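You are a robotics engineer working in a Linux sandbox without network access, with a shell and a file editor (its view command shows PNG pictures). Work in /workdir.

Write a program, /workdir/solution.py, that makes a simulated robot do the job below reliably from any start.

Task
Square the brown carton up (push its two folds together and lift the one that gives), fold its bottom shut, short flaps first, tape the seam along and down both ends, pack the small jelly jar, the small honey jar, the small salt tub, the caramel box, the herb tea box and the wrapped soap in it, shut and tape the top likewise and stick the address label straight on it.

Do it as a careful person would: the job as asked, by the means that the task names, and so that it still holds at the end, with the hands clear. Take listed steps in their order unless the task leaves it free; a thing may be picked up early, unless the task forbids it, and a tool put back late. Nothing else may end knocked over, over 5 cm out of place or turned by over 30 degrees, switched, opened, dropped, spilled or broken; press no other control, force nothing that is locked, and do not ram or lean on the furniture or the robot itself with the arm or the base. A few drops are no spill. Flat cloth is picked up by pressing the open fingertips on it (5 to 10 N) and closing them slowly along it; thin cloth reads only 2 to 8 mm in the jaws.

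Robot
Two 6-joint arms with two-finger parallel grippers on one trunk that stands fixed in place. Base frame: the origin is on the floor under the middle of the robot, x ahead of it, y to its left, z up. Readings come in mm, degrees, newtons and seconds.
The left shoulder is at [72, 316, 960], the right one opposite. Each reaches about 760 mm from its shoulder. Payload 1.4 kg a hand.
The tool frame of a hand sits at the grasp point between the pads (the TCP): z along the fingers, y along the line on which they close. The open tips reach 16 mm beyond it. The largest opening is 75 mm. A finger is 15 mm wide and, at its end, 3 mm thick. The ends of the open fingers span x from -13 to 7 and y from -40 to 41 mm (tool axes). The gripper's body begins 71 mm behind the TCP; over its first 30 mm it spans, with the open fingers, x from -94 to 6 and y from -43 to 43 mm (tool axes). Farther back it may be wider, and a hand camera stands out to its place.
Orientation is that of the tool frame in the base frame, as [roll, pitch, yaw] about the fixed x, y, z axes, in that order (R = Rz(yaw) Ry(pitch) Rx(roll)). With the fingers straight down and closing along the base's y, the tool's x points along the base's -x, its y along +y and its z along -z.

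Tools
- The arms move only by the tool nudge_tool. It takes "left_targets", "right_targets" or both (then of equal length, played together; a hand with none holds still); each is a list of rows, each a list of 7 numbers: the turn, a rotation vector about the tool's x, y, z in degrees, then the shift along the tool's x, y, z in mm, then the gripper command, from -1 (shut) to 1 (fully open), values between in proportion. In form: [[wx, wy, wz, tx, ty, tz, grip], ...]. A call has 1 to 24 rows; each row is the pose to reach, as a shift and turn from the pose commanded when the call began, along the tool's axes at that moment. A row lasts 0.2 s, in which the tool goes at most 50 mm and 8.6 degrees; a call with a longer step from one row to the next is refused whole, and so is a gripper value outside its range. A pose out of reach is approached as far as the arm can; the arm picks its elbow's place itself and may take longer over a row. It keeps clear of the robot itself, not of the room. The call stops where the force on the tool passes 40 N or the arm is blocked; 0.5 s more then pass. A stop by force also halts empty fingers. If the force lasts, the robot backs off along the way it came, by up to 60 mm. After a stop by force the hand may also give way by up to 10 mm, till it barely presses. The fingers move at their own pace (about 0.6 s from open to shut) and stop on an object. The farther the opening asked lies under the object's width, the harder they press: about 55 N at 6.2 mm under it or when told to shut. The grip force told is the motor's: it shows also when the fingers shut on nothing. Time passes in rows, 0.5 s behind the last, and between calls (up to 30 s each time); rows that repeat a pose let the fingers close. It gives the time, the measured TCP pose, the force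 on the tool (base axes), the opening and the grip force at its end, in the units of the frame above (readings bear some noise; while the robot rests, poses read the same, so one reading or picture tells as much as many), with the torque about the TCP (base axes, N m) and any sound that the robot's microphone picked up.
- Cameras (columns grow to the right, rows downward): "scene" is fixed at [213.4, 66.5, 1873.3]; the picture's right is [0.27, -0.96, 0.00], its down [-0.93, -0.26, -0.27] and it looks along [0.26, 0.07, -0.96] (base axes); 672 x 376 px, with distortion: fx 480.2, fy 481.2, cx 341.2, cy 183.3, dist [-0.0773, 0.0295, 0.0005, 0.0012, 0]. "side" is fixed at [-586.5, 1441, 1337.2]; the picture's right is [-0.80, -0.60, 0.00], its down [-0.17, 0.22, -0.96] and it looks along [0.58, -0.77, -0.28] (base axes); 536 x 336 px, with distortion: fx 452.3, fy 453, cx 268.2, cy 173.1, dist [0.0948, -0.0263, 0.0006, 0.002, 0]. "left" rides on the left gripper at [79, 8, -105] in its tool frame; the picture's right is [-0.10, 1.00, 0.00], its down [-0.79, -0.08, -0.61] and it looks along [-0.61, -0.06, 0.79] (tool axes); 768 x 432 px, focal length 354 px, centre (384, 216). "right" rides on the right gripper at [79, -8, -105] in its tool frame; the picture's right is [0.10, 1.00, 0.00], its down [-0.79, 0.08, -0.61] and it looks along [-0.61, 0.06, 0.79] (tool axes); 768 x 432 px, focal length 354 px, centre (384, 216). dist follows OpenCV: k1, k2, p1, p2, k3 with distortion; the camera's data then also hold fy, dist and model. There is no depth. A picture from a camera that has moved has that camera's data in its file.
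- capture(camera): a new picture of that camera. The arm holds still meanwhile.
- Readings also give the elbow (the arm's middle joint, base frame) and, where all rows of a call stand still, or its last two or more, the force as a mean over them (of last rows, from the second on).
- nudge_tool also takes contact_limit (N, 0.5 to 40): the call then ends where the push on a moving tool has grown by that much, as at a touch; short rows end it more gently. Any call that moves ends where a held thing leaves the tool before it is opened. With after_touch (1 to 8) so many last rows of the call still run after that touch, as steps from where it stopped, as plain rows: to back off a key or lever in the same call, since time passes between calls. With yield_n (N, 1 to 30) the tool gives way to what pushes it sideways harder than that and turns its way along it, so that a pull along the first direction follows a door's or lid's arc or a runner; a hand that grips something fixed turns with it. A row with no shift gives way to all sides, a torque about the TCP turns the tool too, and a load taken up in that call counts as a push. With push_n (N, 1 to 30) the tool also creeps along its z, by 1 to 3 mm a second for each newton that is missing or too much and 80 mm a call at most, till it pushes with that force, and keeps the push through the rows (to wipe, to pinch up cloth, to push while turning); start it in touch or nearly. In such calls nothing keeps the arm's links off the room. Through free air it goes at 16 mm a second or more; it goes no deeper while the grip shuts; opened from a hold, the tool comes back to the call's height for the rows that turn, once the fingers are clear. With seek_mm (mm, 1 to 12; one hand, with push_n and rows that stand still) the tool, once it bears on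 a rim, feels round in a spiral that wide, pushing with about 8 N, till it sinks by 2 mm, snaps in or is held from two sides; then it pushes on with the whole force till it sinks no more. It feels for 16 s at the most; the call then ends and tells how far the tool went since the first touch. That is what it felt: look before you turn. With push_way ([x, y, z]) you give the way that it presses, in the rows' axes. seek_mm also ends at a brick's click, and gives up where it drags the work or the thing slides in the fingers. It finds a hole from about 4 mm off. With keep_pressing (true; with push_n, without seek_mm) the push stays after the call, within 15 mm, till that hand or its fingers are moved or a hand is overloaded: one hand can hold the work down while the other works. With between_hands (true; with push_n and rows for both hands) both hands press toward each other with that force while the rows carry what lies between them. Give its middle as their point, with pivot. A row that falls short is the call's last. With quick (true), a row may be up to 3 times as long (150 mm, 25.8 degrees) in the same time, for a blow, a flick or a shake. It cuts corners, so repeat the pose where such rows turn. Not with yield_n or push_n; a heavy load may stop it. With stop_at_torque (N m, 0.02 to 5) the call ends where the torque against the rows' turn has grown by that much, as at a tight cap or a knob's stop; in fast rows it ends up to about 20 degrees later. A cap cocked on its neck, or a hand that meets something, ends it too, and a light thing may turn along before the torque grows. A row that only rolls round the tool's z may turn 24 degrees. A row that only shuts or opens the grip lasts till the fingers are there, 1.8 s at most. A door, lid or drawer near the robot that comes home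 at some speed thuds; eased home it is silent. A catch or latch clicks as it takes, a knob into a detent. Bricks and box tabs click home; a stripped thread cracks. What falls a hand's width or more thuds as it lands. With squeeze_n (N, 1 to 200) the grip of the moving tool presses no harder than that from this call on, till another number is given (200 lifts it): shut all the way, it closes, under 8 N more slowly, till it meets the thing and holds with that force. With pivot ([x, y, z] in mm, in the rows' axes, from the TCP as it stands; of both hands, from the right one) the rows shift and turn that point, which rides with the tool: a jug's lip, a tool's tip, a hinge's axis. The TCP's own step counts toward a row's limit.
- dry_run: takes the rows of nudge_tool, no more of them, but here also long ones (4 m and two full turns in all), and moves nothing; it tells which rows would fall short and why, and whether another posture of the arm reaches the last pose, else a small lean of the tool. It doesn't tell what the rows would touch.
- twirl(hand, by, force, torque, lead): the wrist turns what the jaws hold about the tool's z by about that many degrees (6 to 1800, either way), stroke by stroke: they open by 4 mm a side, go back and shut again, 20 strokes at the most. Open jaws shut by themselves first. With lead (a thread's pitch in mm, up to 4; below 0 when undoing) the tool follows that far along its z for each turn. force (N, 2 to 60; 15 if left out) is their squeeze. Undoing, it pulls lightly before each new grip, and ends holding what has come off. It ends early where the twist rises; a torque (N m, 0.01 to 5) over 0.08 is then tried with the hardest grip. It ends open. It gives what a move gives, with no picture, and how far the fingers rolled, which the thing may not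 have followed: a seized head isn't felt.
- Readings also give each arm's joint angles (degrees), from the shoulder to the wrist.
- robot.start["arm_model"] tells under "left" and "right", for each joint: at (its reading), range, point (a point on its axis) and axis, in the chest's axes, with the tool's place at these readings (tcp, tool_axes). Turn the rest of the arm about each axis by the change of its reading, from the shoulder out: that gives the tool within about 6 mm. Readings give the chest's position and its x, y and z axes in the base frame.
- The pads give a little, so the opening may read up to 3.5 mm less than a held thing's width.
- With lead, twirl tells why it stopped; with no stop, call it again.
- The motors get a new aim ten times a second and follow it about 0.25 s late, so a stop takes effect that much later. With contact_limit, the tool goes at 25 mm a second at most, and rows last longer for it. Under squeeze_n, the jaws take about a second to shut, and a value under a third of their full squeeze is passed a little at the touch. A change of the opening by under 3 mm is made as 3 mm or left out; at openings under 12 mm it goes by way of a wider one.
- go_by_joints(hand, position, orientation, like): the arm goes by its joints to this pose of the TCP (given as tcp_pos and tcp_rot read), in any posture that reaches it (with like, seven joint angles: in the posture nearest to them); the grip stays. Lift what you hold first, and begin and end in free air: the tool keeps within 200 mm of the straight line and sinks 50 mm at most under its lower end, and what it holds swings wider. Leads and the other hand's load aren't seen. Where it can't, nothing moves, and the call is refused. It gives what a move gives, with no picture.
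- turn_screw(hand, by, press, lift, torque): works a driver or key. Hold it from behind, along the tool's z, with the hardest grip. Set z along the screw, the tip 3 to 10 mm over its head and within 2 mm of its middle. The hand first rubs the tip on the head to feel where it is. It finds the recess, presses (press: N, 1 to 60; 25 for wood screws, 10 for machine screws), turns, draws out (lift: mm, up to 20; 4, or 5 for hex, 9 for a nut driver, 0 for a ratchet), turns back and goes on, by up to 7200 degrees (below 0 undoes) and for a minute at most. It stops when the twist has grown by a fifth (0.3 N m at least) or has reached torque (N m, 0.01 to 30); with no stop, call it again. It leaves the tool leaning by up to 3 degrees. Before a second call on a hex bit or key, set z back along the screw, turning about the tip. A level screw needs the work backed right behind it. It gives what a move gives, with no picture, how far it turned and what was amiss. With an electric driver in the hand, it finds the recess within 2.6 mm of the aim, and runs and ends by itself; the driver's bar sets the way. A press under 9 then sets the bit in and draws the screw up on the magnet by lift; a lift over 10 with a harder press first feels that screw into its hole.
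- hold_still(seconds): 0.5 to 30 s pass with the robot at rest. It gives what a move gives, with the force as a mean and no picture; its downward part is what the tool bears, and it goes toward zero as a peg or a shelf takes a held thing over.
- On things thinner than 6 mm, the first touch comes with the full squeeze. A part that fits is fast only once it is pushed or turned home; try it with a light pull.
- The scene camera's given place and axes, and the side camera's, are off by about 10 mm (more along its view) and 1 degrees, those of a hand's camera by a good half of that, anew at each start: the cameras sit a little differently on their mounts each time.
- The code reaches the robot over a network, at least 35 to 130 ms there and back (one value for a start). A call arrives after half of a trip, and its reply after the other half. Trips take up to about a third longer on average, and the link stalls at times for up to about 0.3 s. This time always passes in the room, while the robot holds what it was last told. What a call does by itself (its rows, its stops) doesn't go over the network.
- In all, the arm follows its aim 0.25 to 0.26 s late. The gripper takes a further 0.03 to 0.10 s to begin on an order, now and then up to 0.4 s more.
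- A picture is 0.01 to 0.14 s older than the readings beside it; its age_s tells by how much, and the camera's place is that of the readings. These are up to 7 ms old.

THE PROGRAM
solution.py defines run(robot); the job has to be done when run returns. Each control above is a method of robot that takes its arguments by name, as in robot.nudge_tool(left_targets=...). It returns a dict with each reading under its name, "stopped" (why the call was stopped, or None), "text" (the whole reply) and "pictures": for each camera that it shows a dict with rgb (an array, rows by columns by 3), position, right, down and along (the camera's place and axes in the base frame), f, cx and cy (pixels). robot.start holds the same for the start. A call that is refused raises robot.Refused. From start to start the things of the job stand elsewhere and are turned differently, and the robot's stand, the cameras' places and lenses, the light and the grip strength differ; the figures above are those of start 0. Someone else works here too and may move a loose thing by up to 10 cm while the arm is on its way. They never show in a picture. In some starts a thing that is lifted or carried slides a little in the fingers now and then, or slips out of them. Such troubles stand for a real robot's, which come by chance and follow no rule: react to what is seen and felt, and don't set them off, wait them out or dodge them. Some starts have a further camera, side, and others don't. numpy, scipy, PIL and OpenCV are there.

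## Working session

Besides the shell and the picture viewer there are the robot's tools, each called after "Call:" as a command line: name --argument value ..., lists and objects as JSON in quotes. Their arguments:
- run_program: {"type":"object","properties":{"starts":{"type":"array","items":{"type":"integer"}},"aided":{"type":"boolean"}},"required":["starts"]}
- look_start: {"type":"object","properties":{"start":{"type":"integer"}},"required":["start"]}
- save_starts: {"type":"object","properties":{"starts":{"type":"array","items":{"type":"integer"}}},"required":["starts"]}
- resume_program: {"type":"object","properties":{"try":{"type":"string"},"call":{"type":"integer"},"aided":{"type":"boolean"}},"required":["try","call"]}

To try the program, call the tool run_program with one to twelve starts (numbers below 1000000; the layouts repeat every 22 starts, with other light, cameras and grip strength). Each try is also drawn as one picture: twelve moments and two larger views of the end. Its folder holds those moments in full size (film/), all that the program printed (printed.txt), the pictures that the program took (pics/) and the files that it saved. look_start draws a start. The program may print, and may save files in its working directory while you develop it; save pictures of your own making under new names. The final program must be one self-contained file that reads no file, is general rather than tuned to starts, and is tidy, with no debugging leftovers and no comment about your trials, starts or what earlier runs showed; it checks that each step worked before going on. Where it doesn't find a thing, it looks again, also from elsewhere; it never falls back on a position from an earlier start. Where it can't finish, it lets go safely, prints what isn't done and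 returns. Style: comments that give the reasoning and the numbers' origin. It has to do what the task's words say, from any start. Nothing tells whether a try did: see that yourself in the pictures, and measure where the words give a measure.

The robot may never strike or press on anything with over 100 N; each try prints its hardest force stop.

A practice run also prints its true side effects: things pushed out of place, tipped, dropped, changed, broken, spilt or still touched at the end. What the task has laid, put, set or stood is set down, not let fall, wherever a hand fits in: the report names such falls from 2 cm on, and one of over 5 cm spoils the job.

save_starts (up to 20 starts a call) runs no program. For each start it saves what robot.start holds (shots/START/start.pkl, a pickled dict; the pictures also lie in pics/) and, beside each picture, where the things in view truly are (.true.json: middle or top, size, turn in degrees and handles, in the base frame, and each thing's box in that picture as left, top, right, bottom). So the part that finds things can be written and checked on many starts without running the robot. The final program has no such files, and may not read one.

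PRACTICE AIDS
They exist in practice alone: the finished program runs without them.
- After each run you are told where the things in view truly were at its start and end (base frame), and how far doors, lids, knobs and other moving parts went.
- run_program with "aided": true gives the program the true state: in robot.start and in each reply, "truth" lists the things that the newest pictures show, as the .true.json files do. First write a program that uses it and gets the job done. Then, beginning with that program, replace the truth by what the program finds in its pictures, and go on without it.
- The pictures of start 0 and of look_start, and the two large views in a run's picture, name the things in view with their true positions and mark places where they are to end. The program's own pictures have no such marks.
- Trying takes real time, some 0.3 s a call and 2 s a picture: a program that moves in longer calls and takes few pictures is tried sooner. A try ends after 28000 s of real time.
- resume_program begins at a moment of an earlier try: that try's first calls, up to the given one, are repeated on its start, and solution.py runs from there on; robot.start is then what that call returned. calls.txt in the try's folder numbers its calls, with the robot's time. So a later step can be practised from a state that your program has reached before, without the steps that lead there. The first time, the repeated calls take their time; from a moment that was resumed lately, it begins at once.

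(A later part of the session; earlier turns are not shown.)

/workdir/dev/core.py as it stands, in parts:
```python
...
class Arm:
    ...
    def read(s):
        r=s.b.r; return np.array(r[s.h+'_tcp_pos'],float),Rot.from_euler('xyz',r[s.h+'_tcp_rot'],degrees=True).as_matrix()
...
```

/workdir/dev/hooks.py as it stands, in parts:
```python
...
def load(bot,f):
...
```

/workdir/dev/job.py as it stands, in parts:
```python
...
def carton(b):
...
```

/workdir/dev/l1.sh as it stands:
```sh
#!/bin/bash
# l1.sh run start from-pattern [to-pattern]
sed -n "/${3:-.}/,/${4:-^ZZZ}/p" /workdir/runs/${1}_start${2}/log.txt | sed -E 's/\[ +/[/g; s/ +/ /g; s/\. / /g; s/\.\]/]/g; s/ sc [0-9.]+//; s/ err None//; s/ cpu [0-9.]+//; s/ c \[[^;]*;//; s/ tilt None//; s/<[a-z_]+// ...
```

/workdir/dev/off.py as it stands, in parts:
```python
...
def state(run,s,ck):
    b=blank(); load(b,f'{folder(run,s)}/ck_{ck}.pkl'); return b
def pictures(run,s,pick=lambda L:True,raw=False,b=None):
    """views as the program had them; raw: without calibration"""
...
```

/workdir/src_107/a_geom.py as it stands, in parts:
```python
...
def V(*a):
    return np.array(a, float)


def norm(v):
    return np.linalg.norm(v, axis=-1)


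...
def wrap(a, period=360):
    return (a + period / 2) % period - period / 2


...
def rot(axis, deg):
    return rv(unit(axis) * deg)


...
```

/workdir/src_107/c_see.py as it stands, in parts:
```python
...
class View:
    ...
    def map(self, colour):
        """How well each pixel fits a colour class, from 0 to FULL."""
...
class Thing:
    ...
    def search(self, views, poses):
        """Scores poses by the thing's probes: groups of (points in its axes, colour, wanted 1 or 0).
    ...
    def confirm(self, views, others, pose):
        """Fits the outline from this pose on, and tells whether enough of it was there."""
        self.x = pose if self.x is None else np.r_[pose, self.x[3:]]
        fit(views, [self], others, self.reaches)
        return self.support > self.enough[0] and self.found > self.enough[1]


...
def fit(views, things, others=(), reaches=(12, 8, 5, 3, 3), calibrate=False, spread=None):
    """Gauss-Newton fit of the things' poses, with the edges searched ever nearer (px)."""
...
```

```bash
cd /workdir; export OMP_NUM_THREADS=1; cat > dev/gl.py <<'E'
"""collect glances: gl.py RUN -> /tmp/gl_RUN.pkl"""
exec(open('/workdir/dev/off.py').read())
def glances(run):
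    for f in sorted(glob.glob(f'/workdir/runs/{run}_start*/log.txt')):
        s=f.split('start')[1].split('/')[0]; Ls=pickle.load(open(os.path.dirname(f)+'/pics.pkl','rb')); byn={L['n']:L for L in Ls}
        last=None; stage=None; todo=[]
        for l in open(f):
            if l.startswith('CKPT'): stage=l.split()[1]
            if l.startswith('#'): last=int(l.split()[0][1:]),l.split()[2]
            if l.startswith('    glance'):
                n=last[0]+1
                while n not in byn: n+=1
                k=2 if last[1].startswith(('go<sweep','draw_off')) else 3
                m=re.search(r'cin \[(\S+), (\S+), (\S+)\] yaw (\S+)',l)
                if m: todo.append((stage,last[1],list(range(n,n+k)),V(*map(float,m.groups()))))
        for stage,site,ns,truth in todo:
            b=state(run,s,stage); b,views,T=pictures(run,s,lambda L:L['n'] in ns,b=b)
            for cls,name,st_,x in views[0].L['things']:
                for t in b.things:
                    if t.name==name: t.x=x
                if cls=='Carton': b.carton.x,b.carton.state=x,st_
            yield s,stage,site,ns,truth,b,views
E
cat > /tmp/a.py <<'E'
exec(open('/workdir/dev/gl.py').read())
for s,stage,site,ns,truth,b,views in glances(sys.argv[1]):
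    c=b.carton; x0=c.x.copy()
    def e(x): return f'{norm(x[:2]-truth[:2]):3.0f}/{wrap(x[2]-truth[3],90):3.0f}'
    sp=np.minimum(c.spread, V(10, 10, 5, 3, 4, 4, 4, 4))
    fit(views,[c],b.things,(14,10,7,5,3),spread=sp); o=f'{s} {stage:5} {site[:10]:10} {ns[0]} z{truth[2]:.0f} prior {e(x0)} | now {e(c.x)} {c.support:.2f}/{c.found:3}'
    c.x=x0.copy(); c.x[:3]=truth[0],truth[1],x0[2]+wrap(truth[3]-x0[2],90); fit(views,[c],b.things,(7,5,3),spread=sp); o+=f' | fromtruth {e(c.x)} {c.support:.2f}/{c.found:3}'
    c.x=x0.copy(); fit(views,[c],b.things,c.reaches); o+=f' | wide {e(c.x)} {c.support:.2f}/{c.found:3}'
    print(o,flush=True)
E
time python3 /tmp/a.py 107 > /tmp/g107.txt; sort -k3,3 -k2,2 /tmp/g107.txt
```

```text
23 long  draw_off<f 211 z891 prior   5/ -1 | now   6/ -0 0.72/168 | fromtruth   5/ -0 0.52/124 | wide   6/ -0 0.68/162
26 long  draw_off<f 208 z891 prior  25/-11 | now  20/-12 0.12/ 24 | fromtruth   3/ -0 0.60/122 | wide  19/-11 0.14/ 27
31 long  draw_off<f 236 z891 prior   7/ -1 | now   6/  2 0.77/188 | fromtruth   4/  2 0.52/132 | wide   5/  2 0.77/192
35 long  draw_off<f 220 z891 prior   3/ -2 | now   6/  0 0.81/203 | fromtruth   1/  1 0.54/146 | wide   5/  1 0.81/201
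36 long  draw_off<f 254 z891 prior   6/ -2 | now   5/  0 0.75/189 | fromtruth   4/  0 0.71/179 | wide   4/  0 0.76/199
37 long  draw_off<f 236 z896 prior  25/-11 | now  14/-13 0.09/ 17 | fromtruth   3/  1 0.33/ 70 | wide   6/-15 0.13/ 27
39 long  draw_off<f 205 z891 prior  21/-10 | now  20/-14 0.18/ 35 | fromtruth   8/ -0 0.68/189 | wide  17/-14 0.35/ 73
40 long  draw_off<f 202 z891 prior  10/ -8 | now   3/ -2 0.23/ 47 | fromtruth   3/ -1 0.93/209 | wide   3/ -1 0.91/208
41 long  draw_off<f 211 z891 prior   5/-10 | now   6/ -2 0.50/129 | fromtruth   2/  0 0.60/172 | wide   9/  1 0.69/198
42 long  draw_off<f 211 z891 prior   6/ -1 | now   5/  0 0.77/176 | fromtruth   3/  2 0.67/183 | wide   6/  0 0.75/171
43 long  draw_off<f 253 z891 prior  19/-13 | now  15/ -9 0.31/ 71 | fromtruth   3/ -1 0.81/256 | wide   4/ -4 0.43/124
23 long  go<sweep_r 191 z896 prior   8/ -3 | now   4/ -1 0.61/105 | fromtruth   5/ -2 0.53/ 79 | wide   5/ -1 0.68/103
26 long  go<sweep_r 188 z899 prior  14/ -2 | now  15/ -1 0.44/ 80 | fromtruth  10/ -1 0.39/ 73 | wide  29/ -0 0.40/ 74
31 long  go<sweep_r 216 z895 prior  12/ -2 | now   8/ -1 0.68/117 | fromtruth   2/ -2 0.57/ 84 | wide   8/ -1 0.74/115
35 long  go<sweep_r 200 z896 prior   9/ -1 | now   2/  0 0.62/111 | fromtruth   2/  1 0.54/ 98 | wide   2/  1 0.67/116
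36 long  go<sweep_r 234 z895 prior   9/  0 | now   8/ -1 0.67/118 | fromtruth   6/ -1 0.51/ 93 | wide   7/ -1 0.68/124
37 long  go<sweep_r 216 z903 prior  21/ -6 | now  14/ -1 0.23/ 28 | fromtruth   4/  1 0.27/ 33 | wide  14/ -1 0.40/ 49
38 long  go<sweep_r 198 z898 prior  11/ -3 | now  19/ -1 0.55/114 | fromtruth   8/ -1 0.24/ 49 | wide  18/ -1 0.54/113
39 long  go<sweep_r 185 z902 prior  16/ -5 | now  20/ -0 0.17/ 26 | fromtruth   5/ -0 0.22/ 37 | wide  10/ -1 0.25/ 41
40 long  go<sweep_r 182 z897 prior  11/ -1 | now  12/  0 0.52/ 76 | fromtruth   5/ -0 0.34/ 49 | wide  12/  0 0.57/ 88
41 long  go<sweep_r 191 z899 prior  11/ -4 | now   8/ -1 0.38/ 66 | fromtruth   6/ -1 0.40/ 71 | wide   6/ -0 0.63/123
42 long  go<sweep_r 191 z895 prior   5/  1 | now   9/  1 0.66/ 96 | fromtruth   5/  2 0.48/ 69 | wide   9/  1 0.70/105
43 long  go<sweep_r 233 z902 prior  18/ -6 | now  16/ -2 0.49/ 85 | fromtruth   3/ -2 0.32/ 51 | wide  20/ -2 0.54/ 92
23 fold  lift<fold_ 157 z891 prior   2/ -1 | now   0/  0 0.79/334 | fromtruth   0/  0 0.79/327 | wide   1/  0 0.80/333
26 fold  lift<fold_ 150 z891 prior   1/ -1 | now   2/ -1 0.69/245 | fromtruth   1/ -1 0.65/243 | wide   2/ -1 0.70/248
31 fold  lift<fold_ 182 z891 prior   3/  0 | now   2/  0 0.71/329 | fromtruth   1/  0 0.67/315 | wide   2/  0 0.72/334
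35 fold  lift<fold_ 166 z891 prior   4/ -1 | now   1/  0 0.63/232 | fromtruth   1/  0 0.64/234 | wide   4/  0 0.63/238
36 fold  lift<fold_ 199 z891 prior   2/  1 | now   2/ -0 0.72/300 | fromtruth   2/ -0 0.70/295 | wide   2/ -0 0.74/302
37 fold  lift<fold_ 182 z891 prior   4/ -2 | now   3/ -0 0.62/229 | fromtruth   1/ -0 0.63/220 | wide   4/ -0 0.63/223
38 fold  lift<fold_ 164 z891 prior   8/ -2 | now   3/ -1 0.58/211 | fromtruth   2/ -1 0.54/196 | wide   3/ -1 0.60/218
39 fold  lift<fold_ 151 z891 prior   4/ -2 | now   7/ -0 0.71/310 | fromtruth   5/ -1 0.60/272 | wide   7/  0 0.71/315
40 fold  lift<fold_ 148 z891 prior   2/  0 | now   1/ -0 0.56/234 | fromtruth   1/ -0 0.52/222 | wide   1/ -0 0.56/232
41 fold  lift<fold_ 157 z891 prior   2/ -1 | now   4/ -0 0.65/283 | fromtruth   3/ -0 0.59/246 | wide   4/ -0 0.65/279
42 fold  lift<fold_ 157 z891 prior   4/ -0 | now   5/ -0 0.61/241 | fromtruth   2/  0 0.48/194 | wide   6/ -0 0.59/233
43 fold  lift<fold_ 199 z891 prior   8/ -3 | now   5/ -1 0.71/316 | fromtruth   4/ -1 0.63/280 | wide   4/ -1 0.70/308
23 fold  press_shor 174 z891 prior   8/  0 | now   4/ -1 0.57/214 | fromtruth   4/ -0 0.59/215 | wide   4/ -1 0.57/215
26 fold  press_shor 171 z891 prior  17/  1 | now  19/  1 0.58/217 | fromtruth   5/  1 0.63/202 | wide  14/  1 0.60/221
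31 fold  press_shor 199 z891 prior   3/ -1 | now   4/  0 0.61/237 | fromtruth   3/ -0 0.58/227 | wide   4/  0 0.62/240
35 fold  press_shor 183 z891 prior   2/ -1 | now   3/ -1 0.62/241 | fromtruth   2/ -1 0.62/215 | wide   3/ -1 0.65/249
36 fold  press_shor 216 z891 prior   2/  1 | now   3/  0 0.73/288 | fromtruth   4/ -0 0.67/256 | wide   3/  0 0.73/286
37 fold  press_shor 199 z891 prior   7/  1 | now   5/ -1 0.60/224 | fromtruth   6/ -1 0.56/211 | wide   6/ -1 0.59/226
38 fold  press_shor 181 z891 prior   4/ -2 | now   2/ -1 0.47/178 | fromtruth   2/ -1 0.56/199 | wide   2/ -1 0.64/209
39 fold  press_shor 168 z891 prior   9/ -1 | now   9/ -1 0.54/181 | fromtruth   8/ -1 0.58/183 | wide  10/ -1 0.53/181
40 fold  press_shor 165 z891 prior   0/ -0 | now   2/ -0 0.79/290 | fromtruth   2/ -1 0.78/290 | wide   2/ -0 0.80/289
41 fold  press_shor 174 z891 prior   8/  1 | now   6/  1 0.55/219 | fromtruth   5/  1 0.54/206 | wide   7/  1 0.59/225
42 fold  press_shor 174 z891 prior   9/ -0 | now   2/  1 0.58/200 | fromtruth   2/  1 0.58/199 | wide   2/  1 0.59/201
43 fold  press_shor 216 z891 prior   6/ -0 | now   8/ -1 0.58/237 | fromtruth   4/ -1 0.66/237 | wide   8/ -1 0.57/234
23 long2 draw_off<f 562 z728 prior   3/ -0 | now   1/  1 0.77/262 | fromtruth   1/  1 0.77/260 | wide   1/  1 0.78/262
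35 long2 draw_off<f 576 z728 prior   3/ -2 | now   1/  1 0.72/278 | fromtruth   1/  1 0.70/267 | wide   1/  1 0.71/275
39 long2 draw_off<f 557 z728 prior   4/ -1 | now   4/  1 0.76/244 | fromtruth   3/ -0 0.62/176 | wide   1/  3 0.70/238
40 long2 draw_off<f 568 z728 prior   4/ -1 | now   5/  5 0.67/210 | fromtruth   3/  1 0.71/214 | wide   6/  5 0.69/212
42 long2 draw_off<f 562 z728 prior   6/ -2 | now   3/  1 0.72/211 | fromtruth   3/  1 0.72/210 | wide   2/  3 0.68/209
43 long2 draw_off<f 695 z728 prior   4/ -1 | now   2/ -0 0.77/266 | fromtruth   3/ -1 0.80/290 | wide   2/ -0 0.77/272
23 long2 go<sweep_r 542 z728 prior   2/  1 | now   3/  1 0.92/175 | fromtruth   2/  1 0.92/176 | wide   3/  1 0.92/175
35 long2 go<sweep_r 556 z730 prior   2/ -1 | now   1/  0 0.85/182 | fromtruth   5/  2 0.70/144 | wide   1/  0 0.85/180
36 long2 go<sweep_r 600 z758 prior  52/-13 | now  43/ -6 0.21/ 36 | fromtruth   1/  1 0.32/ 59 | wide  42/ -1 0.31/ 54
36 long2 go<sweep_r 617 z758 prior  48/-12 | now  50/-11 0.13/ 20 | fromtruth   1/  1 0.37/ 61 | wide  50/-10 0.16/ 24
39 long2 go<sweep_r 537 z728 prior   3/  1 | now   3/  1 0.87/167 | fromtruth   3/  1 0.85/159 | wide   3/  1 0.88/169
40 long2 go<sweep_r 548 z728 prior   4/  0 | now   4/  1 0.76/134 | fromtruth   4/  0 0.77/130 | wide   4/  1 0.76/138
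42 long2 go<sweep_r 542 z728 prior   5/  1 | now   1/  0 0.88/145 | fromtruth   0/  0 0.91/151 | wide   1/  0 0.88/147
43 long2 go<sweep_r 675 z728 prior   2/ -0 | now   4/  1 0.90/188 | fromtruth   3/  1 0.89/185 | wide   4/  1 0.90/187
23 fold2 lift<fold_ 507 z728 prior   3/  2 | now   4/  2 0.62/249 | fromtruth   5/  2 0.32/127 | wide   3/  1 0.75/290
35 fold2 lift<fold_ 521 z728 prior   7/  2 | now   7/ -0 0.67/302 | fromtruth   2/ -1 0.46/181 | wide   7/ -0 0.69/303
36 fold2 lift<fold_ 566 z728 prior   8/  2 | now   6/  2 0.69/316 | fromtruth   2/  1 0.57/254 | wide   5/  2 0.70/315
39 fold2 lift<fold_ 503 z728 prior   3/  2 | now   5/  0 0.69/293 | fromtruth   4/  0 0.52/227 | wide   6/  0 0.70/304
40 fold2 lift<fold_ 514 z728 prior   4/  2 | now   6/  0 0.69/293 | fromtruth   3/  0 0.42/177 | wide   6/  0 0.70/298
42 fold2 lift<fold_ 507 z728 prior   2/  1 | now   6/  2 0.69/257 | fromtruth   6/  2 0.52/193 | wide   6/  2 0.72/261
43 fold2 lift<fold_ 641 z728 prior   2/  1 | now   5/  1 0.68/246 | fromtruth   4/  1 0.43/156 | wide   5/  1 0.70/256
23 fold2 press_shor 524 z728 prior   4/  2 | now   1/  2 0.72/248 | fromtruth   1/  1 0.62/223 | wide   2/  2 0.83/294
35 fold2 press_shor 538 z728 prior   7/ -0 | now   2/ -1 0.69/258 | fromtruth   2/ -1 0.68/257 | wide   2/ -1 0.68/254
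36 fold2 press_shor 583 z728 prior   5/  2 | now  14/  3 0.56/224 | fromtruth   1/  1 0.78/303 | wide   3/  3 0.65/239
39 fold2 press_shor 520 z728 prior   5/  0 | now   4/  1 0.69/252 | fromtruth   1/ -1 0.40/140 | wide   4/  1 0.69/248
40 fold2 press_shor 531 z728 prior   6/  0 | now   4/  0 0.60/212 | fromtruth   4/ -0 0.69/243 | wide   3/ -0 0.77/280
42 fold2 press_shor 524 z728 prior   6/  2 | now   7/  1 0.42/146 | fromtruth   2/  0 0.63/210 | wide   2/  0 0.72/254
43 fold2 press_shor 658 z728 prior   5/  1 | now   2/ -0 0.65/250 | fromtruth   3/ -1 0.59/219 | wide   2/ -0 0.65/250
real	0m22.652s
user	0m22.262s
sys	0m0.448s
```

```bash
cd /workdir; dev/l1.sh 107 26 "CKPT fold " "CKPT seal" | tail -52; dev/l1.sh 107 43 "CKPT long " "CKPT seal" | grep -A12 TRUE | head -24
```

```text
 glance [439 -38 -37 88 70 55 0 4] moved 4 sup 0.58/217 cin [422, -29, 891] yaw -38.0; lb=51 rb=62 bw=93 lw=87 rw=87
#174 press_short | l [411 75 926] e[-2 1 -2] f[1.6 -0.9 -1.9] g52 | r [498 -81 939] e[1 0 -1] f[-0.6 -0.1 1.5] g0
#175 press_short | l [422 66 923] e[2 -2 2] f[0.9 -0.6 -1.8] g52 | r [488 -76 927] e[-2 -1 -2] f[-0.5 0 1.8] g0
#176 press_short | l [425 64 917] e[2 -2 2] f[0.8 -0.7 -3.7] g52 | r [488 -71 921] e[4 -1 3] f[-0.8 0.2 1.4] g0
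#177 press_short | l [428 64 911] e[3 0 2] f[0.8 -0.8 -7 ] g52 | r [475 -74 899] e[-7 -6 -7] f[-0.3 0.6 -2.9] g0
#178 press_short | l [423 66 900] e[-2 2 -5] f[0 -0.5 -8.4] g52 | r [475 -72 890] e[-5 -5 -7] f[0.7 1.5 -3.2] g0
#179 press_short | l [421 67 895] e[-4 4 -5] f[-0.3 -0.3 -8.4] g52 | r [478 -66 890] e[-2 1 0] f[1.7 1.7 -3.7] g0
#180 press_short | l [420 66 894] e[-5 3 -6] f[-0.4 -0.2 -6.9] g52 | r [478 -66 889] e[-2 1 -1] f[2.5 1.6 -4 ] g0
 TRUE cin [431, -33, 891] yaw -38.0; lb=113 rb=102 bw=93 lw=87 rw=87
#182 twist_left | l [421 67 895] e[-6 2 -6] f[-0 0.4 -5.3] g40
#183 twist_left | l [424 61 909] e[3 5 1] f[-2.5 -1.2 2.3] g8
#184 lift | r [480 -69 979] e[-1 -2 -1] f[-1.8 -0.5 2.4] g0
#185 twist_left | l [423 49 915] e[1 -8 7] f[1.4 1.1 -1.9] g5
 TRUE cin [432, -51, 899] yaw -35.0; bb=43 lb=95 rb=95 bw=93 lw=87 rw=87
CKPT long call 186 t 253
#187 go | r [408 -144 992] e[1 -1 -3] f[0.3 -0 0.4] g0
 glance [439 -38 -37 88 86 90 48 4] moved 0 sup 0.44/80 cin [432, -51, 899] yaw -35.0; bb=43 lb=95 rb=93 lt=1 bw=93 lw=87
#190 sweep_right<> | r [412 -139 970] e[-1 -3 13] f[2.5 0.5 -7.3] g0
#191 sweep_right<> | r [421 -126 970] e[2 1 13] f[4.3 2.1 -11.2] g0 | l [422 47 915] e[1 -10 7] f[-2.6 -0.2 -2.3] g5
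#192 sweep_right<> | r [439 -100 948] e[16 19 -8] f[2.2 1.7 -8.1] g0 | l [418 39 912] e[-4 -16 5] f[-2 -3.1 -3.3] g5
#193 sweep_right<> | r [422 -114 937] e[4 5 -17] f[-0.6 0.7 -1.7] g0 | l [423 47 912] e[1 -10 4] f[-3.3 1.5 -1.1] g5
#194 sweep_right<> | r [430 -103 942] e[-6 -2 -5] f[0.1 1.1 0.6] g0 | l [425 57 907] e[2 -2 -1] f[-5.8 5.2 2.8] g4
#195 sweep_right<> | r [439 -90 938] e[-12 -9 -1] f[1.7 2.2 -1 ] g0 | l [426 61 905] e[4 3 -3] f[-5 3.1 1.5] g4
#196 sweep_right<> | r [445 -80 928] e[-13 -11 1] f[3.5 2.9 -3.8] g0 | l [425 63 904] e[3 4 -4] f[-5.4 1.4 1.1] g4
#197 sweep_right<> | r [447 -75 916] e[-14 -12 2] f[5.4 3.3 -7.2] g0 | l [426 63 905] e[3 5 -3] f[-6.7 0.9 1.3] g4
#198 sweep_right<> | r [448 -73 903] e[-15 -12 1] f[6.8 3.3 -11.7] g0 | l [425 64 904] e[2 5 -3] f[-7.5 0.1 1.3] g4
#199 sweep_right<> | r [447 -75 902] e[-15 -14 3] f[8.3 3.6 -16.6] g0 | l [424 65 904] e[1 6 -4] f[-8.6 -0.4 1.5] g5
 TRUE cin [439, -35, 892] yaw -31.0; bb=34 fb=90 lb=91 rb=90 bw=92 lw=88 rw=88
#201 fold_long | r [442 -81 903] e[-5 -6 1] f[0.9 1.6 -10.5] g0
#202 fold_long | l [419 58 900] e[0 0 -2] f[-0.8 0.3 1 ] g4
#203 draw_off | l [422 63 905] e[3 4 2] f[0.5 -0.9 -2 ] g25
#204 draw_off | l [417 64 905] e[5 5 -3] f[-4.6 -0.6 3.1] g25
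#205 draw_off | l [398 62 911] e[-1 1 -6] f[-2.5 0.4 2.5] g25
#206 draw_off | l [382 62 927] e[-1 -2 -2] f[-1.3 0.6 1.4] g25
#207 draw_off | l [362 66 944] e[-2 -1 0] f[-0.9 0.5 1.2] g25
 glance [442 -23 -35 88 86 90 30 92] moved 0 sup 0.12/24 cin [423, -39, 891] yaw -24.0; bb=22 fb=90 lb=90 rb=90 bw=92 lw=88 rw=88
#210 go | l [435 53 985] e[-3 -2 -2] f[1.5 -0.8 -1 ] g0
#211 bend_long | l [442 58 960] e[2 -1 3] f[2.8 -1.4 -3.2] g0
#212 bend_long | l [423 43 942] e[-8 -3 -9] f[1.6 -0.9 -2.2] g0
#213 bend_long | l [418 38 936] e[-5 1 -6] f[0.7 -2.5 -3.5] g0
#214 bend_long | l [419 36 933] e[1 7 -1] f[1.2 -3.1 -4.7] g0
#215 bend_long | l [422 34 928] e[7 10 5] f[1.4 -4.3 -6.5] g0
#216 bend_long | l [425 30 924] e[12 9 12] f[2.4 -6.3 -9.6] g0
#217 bend_long | l [431 23 922] e[19 4 22] f[2.8 -8 -13 ] g0
#218 bend_long | l [435 34 914] e[23 15 14] f[-2.1 -3.4 -13.3] g0
 TRUE cin [421, -48, 891] yaw -24.0; bb=38 fb=90 lb=90 rb=90 bw=93 lw=87 rw=87
#220 lift | l [411 21 987] e[0 3 -2] f[-1.9 0.9 2.3] g0 | r [447 -77 988] e[0 -2 -5] f[-1.8 -1.1 3.3] g0
#221 go | l [305 232 987] e[-2 -1 0] f[-0.5 0.1 1 ] g75
#222 go | r [306 -233 988] e[-1 0 1] f[-0 0.4 -0.1] g75
 recognise on flaps [0.86] [414 -39 -15 90 89 87 31 58]
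 standing [-18 -12 -0 -11]
CKPT seal call 225 t 288
 TRUE cin [493, -31, 892] yaw -22.0; bb=34 fb=90 lb=94 rb=90 bw=91 lw=89 rw=89
#246 fold_long | r [485 -76 903] e[-2 -7 1] f[0.8 1.6 -10 ] g0
#247 fold_long | l [448 60 901] e[0 2 -1] f[-0.2 -0.1 0.1] g5
#248 draw_off | l [450 63 905] e[2 5 3] f[1 -1.1 -1.9] g25
#249 draw_off | l [446 64 906] e[6 5 -1] f[-4.6 -0.8 2.7] g25
#250 draw_off | l [427 60 917] e[0 0 0] f[-1 0.1 0.5] g25
#251 draw_off | l [413 60 930] e[1 0 1] f[-2.2 0.3 1.9] g25
#252 draw_off | l [391 61 944] e[0 -1 1] f[-1 0.1 1.3] g25
 glance [472 -21 -31 88 86 90 30 92] moved 0 sup 0.31/71 cin [486, -34, 891] yaw -18.0; bb=22 fb=90 lb=90 rb=90 bw=92 lw=88 rw=88
#255 go | l [458 56 985] e[-2 0 -2] f[1.6 -0.8 -1.1] g0
#256 bend_long | l [463 59 958] e[0 -2 1] f[2.7 -1.1 -2.7] g0
#257 bend_long | l [449 45 945] e[-6 -2 -6] f[1.5 -1 -2 ] g0
#258 bend_long | l [446 38 942] e[-2 1 -1] f[1.1 -3.5 -4.8] g0
--
 TRUE cin [485, -36, 891] yaw -18.0; bb=90 fb=90 lb=90 rb=90 bw=92 lw=88 rw=88
#265 lift | l [438 18 990] e[1 1 1] f[-1.9 1.1 2 ] g0 | r [488 -73 993] e[1 -4 0] f[-0.5 0.2 0.1] g0
#266 go | l [307 234 988] e[0 1 1] f[-0.2 -0.3 -0.6] g75
#267 go | r [305 -233 985] e[-1 0 -1] f[-0.6 -0.1 0.8] g75
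 recognise on flaps [0.88] [491 -36 -18 87 86 84 52 60]
 standing [-5 -5 -43 -4]
CKPT seal call 270 t 357
```

```bash
cd /workdir; dev/l1.sh 107 36 "CKPT fold2" "CKPT long2" | tail -18; for s in 23 35 38 39 40 42 43 26 37; do echo $s; grep -B2 -A5 -m2 -h "" /dev/null; awk '/press_short/{l2=l1;l1=$0;p=1;next} p&&/TRUE/{print l1; print $0; p=0}' runs/107_start$s/log.txt | sed -E 's/ +/ /g; s/\[ /[/g; s/ c \[[^;]*;//; s/ [a-z]+=-?0\b//g; s/ tilt None//; s/<[a-z_]+//' | cut -c1-150; done
```

```text
 TRUE cin [500, -51, 728] yaw 146.0; lb=90 bt=-1 lt=52 rt=90 bw=92 lw=88 rw=88
#581 bend_near | l [458 36 868] e[0 1 -5] f[-0.8 1 2.4] g75 | r [561 -89 869] e[2 2 -3] f[-2 -0.8 2.5] g0 CLEAR-7
#582 press_short | l [445 64 866] e[1 -1 -2] f[-2.2 2.4 4.2] g60
 glance [489 -43 -31 90 56 47 0 -0] moved 10 sup 0.56/223 cin [500, -51, 728] yaw 146.0; lb=90 bt=-1 ft=-1 lt=52 rt=46 lw=88 rw=88
#586 press_short | l [450 68 856] e[-1 0 0] f[2.2 -1.7 -3.4] g51 | r [552 -83 864] e[1 -3 -4] f[-1.2 0.1 2.3] g0
#587 press_short | l [457 64 844] e[-1 1 -4] f[1.2 -0.6 -1.2] g51 | r [544 -75 861] e[2 0 4] f[-1.3 0.2 1.7] g0
#588 press_short | l [460 64 842] e[-2 3 -1] f[2.6 -1.7 -4.7] g51 | r [539 -70 853] e[3 2 7] f[-0.1 0.6 -0.9] g0
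#589 press_short | l [463 60 837] e[-1 0 0] f[3 -2.3 -7.5] g51 | r [520 -73 816] e[-13 -3 -18] f[0.9 0.6 -4.1] g0
#590 press_short | l [465 59 835] e[0 -1 3] f[3.5 -2.6 -11 ] g51 | r [520 -74 809] e[-11 -5 -16] f[0.6 0.3 -0.3] g0
#591 press_short | l [468 57 832] e[3 -2 3] f[2.4 -1.8 -11.3] g51 | r [529 -69 814] e[-3 0 -4] f[-0.3 -0.2 1.6] g0
#592 press_short | l [468 56 831] e[3 -3 2] f[0.8 -0.6 -10 ] g51 | r [531 -68 814] e[-1 1 -4] f[-1.5 -0.7 3.3] g0
 TRUE cin [500, -51, 728] yaw 146.0; bt=-1 ft=-1 lt=52 rt=98 bw=92 lw=88 rw=88
#594 twist_left | l [467 58 830] e[2 -3 0] f[-1.1 1.3 -7.4] g40
#595 twist_left | l [480 23 872] e[19 -28 34] f[-11.7 4.7 5.4] g23
#596 lift | r [529 -85 901] e[-2 -15 -7] f[-1.3 1.7 2.8] g0
#597 twist_left | l [481 3 882] e[20 -48 43] f[-4 6.3 -4.9] g3
 TRUE cin [541, -43, 758] yaw 162.0; bb=90 bt=8 ft=1 lt=53 rt=98 bw=93 rw=87
CKPT long2 call 598 t 859
23
#183 t269 press_short | l [446 58 894] e[-2 2 -7] f[-1. 0.1 -8.3] g52 | r [507 -67 887] e[-2 2 -3] f[1.8 1.1 -2.9] g0
 TRUE bb=-2 fb=-1 lb=120 rb=102 bw=93 lw=87 rw=87
#533 t746 press_short | l [481 50 826] e[-1 1 -2] f[0.6 -0.9 -7.8] g52 | r [541 -82 814] e[-4 -1 -4] f[2.7 1.8 -4.4] g0
 TRUE cin [504, -55, 728] yaw 145.0; lb=90 ft=-1 lt=101 rt=102 lw=88 rw=88
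35
#192 t272 press_short | l [429 76 895] e[-3 1 -5] f[-2.5 1.4 -6.1] g52 | r [493 -47 888] e[-2 3 -2] f[1.7 1.2 -3.5] g0
 TRUE cin [452, -23, 891] yaw -31.0; bb=-1 lb=116 rb=101 bw=93 lw=87 rw=87
#547 t748 press_short | l [473 49 828] e[-1 2 -1] f[0.4 -1. -7.7] g52 | r [529 -87 813] e[-4 -3 -5] f[2.4 2.7 -5.6] g0
 TRUE cin [492, -54, 728] yaw 146.0; lb=90 bt=-1 ft=-1 lt=104 rt=100 lw=88 rw=88
38
#190 t266 press_short | l [452 75 897] e[0 -1 -4] f[-1.2 0.5 -8.7] g52 | r [514 -54 885] e[-4 0 -5] f[2. 1.2 -2.9] g0
 TRUE cin [475, -29, 891] yaw -30.0; bb=-2 fb=-1 lb=113 rb=103 bw=93 lw=87 rw=87
39
#177 t245 press_short | l [450 34 891] e[-1 1 -9] f[-1.1 1.5 -8.5] g52 | r [504 -98 887] e[-4 0 -3] f[1.4 0.8 -2.3] g0
 TRUE cin [466, -69, 891] yaw -36.0; bb=-1 fb=-1 lb=133 rb=101 bw=93 lw=87 rw=87
#529 t709 press_short | l [485 48 827] e[1 2 -2] f[0. 0. -6.2] g52 | r [543 -86 815] e[-4 -2 -3] f[0.2 1.6 -2.8] g0
 TRUE cin [505, -53, 728] yaw 146.0; bt=-1 ft=-1 lt=100 rt=103 bw=92 lw=88 rw=88
40
#174 t248 press_short | l [457 72 899] e[0 -1 -1] f[-1.1 1.2 -7.2] g51 | r [514 -59 886] e[-3 -1 -4] f[1.6 1.5 -3.5] g0
 TRUE cin [476, -30, 891] yaw -34.0; bb=-1 fb=1 lb=112 rb=103 bw=93 lw=87 rw=87
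#540 t742 press_short | l [468 32 829] e[0 0 0] f[1.1 -1. -8.8] g51 | r [516 -102 814] e[-4 1 -4] f[1.8 1.6 -3.4] g0
 TRUE cin [484, -75, 728] yaw 142.0; lb=90 bt=-1 lt=102 rt=100 bw=92 lw=88 rw=88
42
#183 t269 press_short | l [448 64 898] e[0 0 -2] f[-0.1 -0.6 -9.3] g52 | r [510 -66 888] e[-1 1 -3] f[1.6 1. -2.3] g0
 TRUE cin [470, -36, 891] yaw -33.0; bb=-1 lb=111 rb=102 bw=93 lw=87 rw=87
#533 t743 press_short | l [472 48 827] e[0 0 -1] f[0.4 -0.8 -7.9] g52 | r [535 -82 812] e[-5 -2 -6] f[2.4 1.5 -3.5] g0
 TRUE cin [503, -50, 728] yaw 147.0; lb=90 bt=1 ft=-1 lt=104 rt=103 lw=88 rw=88
43
#225 t315 press_short | l [451 61 896] e[-1 0 -5] f[-1.1 0.9 -8.3] g52 | r [516 -64 884] e[-2 0 -6] f[2.2 1.1 -2.3] g0
 TRUE bb=-2 fb=-1 lb=117 rb=104 bw=93 lw=87 rw=87
#667 t924 press_short | l [483 49 825] e[-2 2 -3] f[0.9 -0.4 -7.4] g52 | r [541 -85 813] e[-4 -2 -5] f[2.9 2.4 -4.5] g0
 TRUE cin [505, -53, 728] yaw 146.0; lb=90 bt=-1 lt=103 rt=103 lw=88 rw=88
26
#180 t246 press_short | l [420 66 894] e[-5 3 -6] f[-0.4 -0.2 -6.9] g52 | r [478 -66 889] e[-2 1 -1] f[2.5 1.6 -4. ] g0
 TRUE cin [431, -33, 891] yaw -38.0; lb=113 rb=102 bw=93 lw=87 rw=87
37
#208 t285 press_short | l [460 60 894] e[-2 1 -6] f[-0.4 0.9 -8.5] g52 | r [520 -63 886] e[-2 3 -4] f[1.8 0.8 -2. ] g0
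 TRUE cin [481, -38, 891] yaw -33.0; bb=-2 fb=-1 lb=118 rb=102 bw=93 lw=87 rw=87
```

```bash
cd /workdir; export OMP_NUM_THREADS=1; cat > /tmp/a.py <<'E'
exec(open('/workdir/dev/gl.py').read())
for s,stage,site,ns,truth,b,views in glances(sys.argv[1]):
    c=b.carton; x0=c.x.copy()
    def e(x): return f'{norm(x[:2]-truth[:2]):3.0f}/{wrap(x[2]-truth[3],90):3.0f}'
    res=[]; t0=time.process_time()
    for d in ((0,0,0),(14,0,0),(-14,0,0),(0,14,0),(0,-14,0),(0,0,9),(0,0,-9)):
        c.x=x0.copy(); c.confirm(views,b.things,x0[:3]+rot(Z,x0[2])@V(*d)); res.append((c.support,c.found,c.x))
    best=max(res,key=lambda r:r[0]); b2=max(res,key=lambda r:r[1])
    print(f'{s} {stage:5} {site[:10]:10} {ns[0]} z{truth[2]:.0f} prior {e(x0)} | wide {e(res[0][2])} {res[0][0]:.2f} | multi {e(best[2])} {best[0]:.2f}/{best[1]:3} | found {e(b2[2])} {b2[0]:.2f} {time.process_time()-t0:.1f}s',flush=True)
E
python3 /tmp/a.py 107 > /tmp/g107.txt & python3 /tmp/a.py 102 > /tmp/g102.txt; wait; cat /tmp/g107.txt /tmp/g102.txt | sort -k3,3 -k2,2 | awk -F'|' '{split($2,a," "); if (a[length(a)]+0<0.62) print}'; grep -h -B1 standing runs/10[27]_*/log.txt | grep -v '^--' | paste - - | sed -E 's/ +/ /g' | cut -c1-110 | sed -E 's/recognise //'
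```

```text
26 long  draw_off<f 208 z891 prior  25/-11 | wide  19/-11 0.14 | multi   7/ -2 0.81/214 | found   7/ -2 0.81 0.5s
37 long  draw_off<f 236 z896 prior  25/-11 | wide   6/-15 0.13 | multi   6/ -4 0.45/106 | found   6/ -4 0.45 0.5s
39 long  draw_off<f 205 z891 prior  21/-10 | wide  17/-14 0.35 | multi   5/ -3 0.61/166 | found   5/ -3 0.61 0.5s
43 long  draw_off<f 253 z891 prior  19/-13 | wide   4/ -4 0.43 | multi   3/ -1 0.84/276 | found   3/ -1 0.84 0.5s
26 long  go<sweep_r 188 z899 prior  14/ -2 | wide  29/ -0 0.40 | multi   9/ -1 0.54/103 | found   9/ -1 0.54 0.6s
37 long  go<sweep_r 216 z903 prior  21/ -6 | wide  14/ -1 0.40 | multi  11/ -1 0.46/ 54 | found   6/ -1 0.35 0.5s
38 long  go<sweep_r 198 z898 prior  11/ -3 | wide  18/ -1 0.54 | multi  10/ -1 0.56/115 | found  10/ -1 0.56 0.5s
39 long  go<sweep_r 185 z902 prior  16/ -5 | wide  10/ -1 0.25 | multi  28/  0 0.42/ 66 | found  28/  0 0.42 0.5s
40 long  go<sweep_r 182 z897 prior  11/ -1 | wide  12/  0 0.57 | multi  12/  0 0.57/ 88 | found  12/  0 0.57 0.5s
43 long  go<sweep_r 233 z902 prior  18/ -6 | wide  20/ -2 0.54 | multi  20/ -2 0.54/ 92 | found  19/ -2 0.53 0.5s
38 fold  lift<fold_ 164 z891 prior   8/ -2 | wide   3/ -1 0.60 | multi   3/ -1 0.60/218 | found   3/ -1 0.60 0.7s
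40 fold  lift<fold_ 148 z891 prior   2/  0 | wide   1/ -0 0.56 | multi   1/ -0 0.57/236 | found   1/ -0 0.57 0.7s
42 fold  lift<fold_ 157 z891 prior   4/ -0 | wide   6/ -0 0.59 | multi  10/ -0 0.63/245 | found  10/ -0 0.63 0.7s
23 fold  press_shor 174 z891 prior   8/  0 | wide   4/ -1 0.57 | multi   4/ -1 0.59/222 | found   4/ -1 0.59 0.8s
26 fold  press_shor 171 z891 prior  17/  1 | wide  14/  1 0.60 | multi  14/  1 0.60/221 | found  14/  1 0.60 0.8s
37 fold  press_shor 199 z891 prior   7/  1 | wide   6/ -1 0.59 | multi   6/ -1 0.60/226 | found   6/ -1 0.59 0.7s
39 fold  press_shor 168 z891 prior   9/ -1 | wide  10/ -1 0.53 | multi   9/  1 0.55/159 | found   9/ -1 0.54 0.7s
41 fold  press_shor 174 z891 prior   8/  1 | wide   7/  1 0.59 | multi   7/  1 0.59/225 | found   7/  1 0.59 0.8s
42 fold  press_shor 174 z891 prior   9/ -0 | wide   2/  1 0.59 | multi   2/  1 0.59/201 | found   2/  1 0.59 0.7s
43 fold  press_shor 216 z891 prior   6/ -0 | wide   8/ -1 0.57 | multi   1/ -1 0.66/243 | found   1/ -1 0.66 0.7s
36 long2 go<sweep_r 600 z758 prior  52/-13 | wide  42/ -1 0.31 | multi  46/  0 0.39/ 68 | found  46/  0 0.39 0.5s
36 long2 go<sweep_r 617 z758 prior  48/-12 | wide  50/-10 0.16 | multi  34/  1 0.38/ 58 | found  57/  1 0.32 0.5s
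 on flaps [0.87] [482. -43. -30. 88. 89. 83. 53. 58.]	 standing [ 6. -4. -59. -11.]
 upright [0.94] [503. -53. -33. 90. 84. 82. 50. 53.]	 standing [-23. -3. -57. -4.]
 on flaps [0.86] [414. -39. -15. 90. 89. 87. 31. 58.]	 standing [-18. -12. -0. -11.]
 on flaps [0.84] [461. -35. -29. 88. 87. 86. 61. 58.]	 standing [ 6. -2. -22. -13.]
 on flaps [0.83] [457. -27. -29. 88. 83. 91. 52. 58.]	 standing [ -3. -11. -38. -11.]
 upright [0.87] [490. -49. -31. 90. 86. 85. 50. 54.]	 standing [-23. -9. -38. 1.]
 on flaps [0.87] [477. -49. -34. 87. 86. 87. 52. 57.]	 standing [ 7. -2. -22. -3.]
 on flaps [0.71] [484. -53. -14. 87. 90. 86. 35. 58.]	 standing [-4. -9. -0. -4.]
 on flaps [0.92] [488. -62. -24. 87. 85. 84. 53. 58.]	 standing [ -4. -5. -62. -5.]
 upright [0.92] [506. -53. -33. 90. 81. 83. 52. 51.]	 standing [-27. 1. -64. 3.]
 on flaps [0.88] [476. -31. -24. 87. 82. 88. 51. 57.]	 standing [ -5. -2. -57. -7.]
 upright [0.9] [486. -70. -37. 91. 83. 80. 50. 52.]	 standing [-27. -4. -61. 3.]
 on flaps [0.86] [484. -16. -18. 86. 91. 86. 53. 61.]	 standing [-20. -3. -50. -3.]
 on flaps [0.87] [476. -38. -31. 87. 84. 85. 52. 59.]	 standing [ -7. -9. -47. -17.]
 upright [0.91] [501. -50. -31. 90. 84. 85. 51. 53.]	 standing [-31. -3. -41. -7.]
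 on flaps [0.88] [491. -36. -18. 87. 86. 84. 52. 60.]	 standing [ -5. -5. -43. -4.]
 upright [0.86] [504. -50. -34. 90. 84. 84. 49. 53.]	 standing [-15. -5. -38. -4.]Traceback (most recent call last):
  File "/tmp/a.py", line 7, in <module>
    c.x=x0.copy(); c.confirm(views,b.things,x0[:3]+rot(Z,x0[2])@V(*d)); res.append((c.support,c.found,c.x))
                   ~~~~~~~~~^^^^^^^^^^^^^^^^^^^^^^^^^^^^^^^^^^^^^^^^^^
  File "<string>", line 708, in confirm
  File "<string>", line 775, in fit
  File "<string>", line 936, in spread
AttributeError: 'Carton' object has no attribute 'taped'
```

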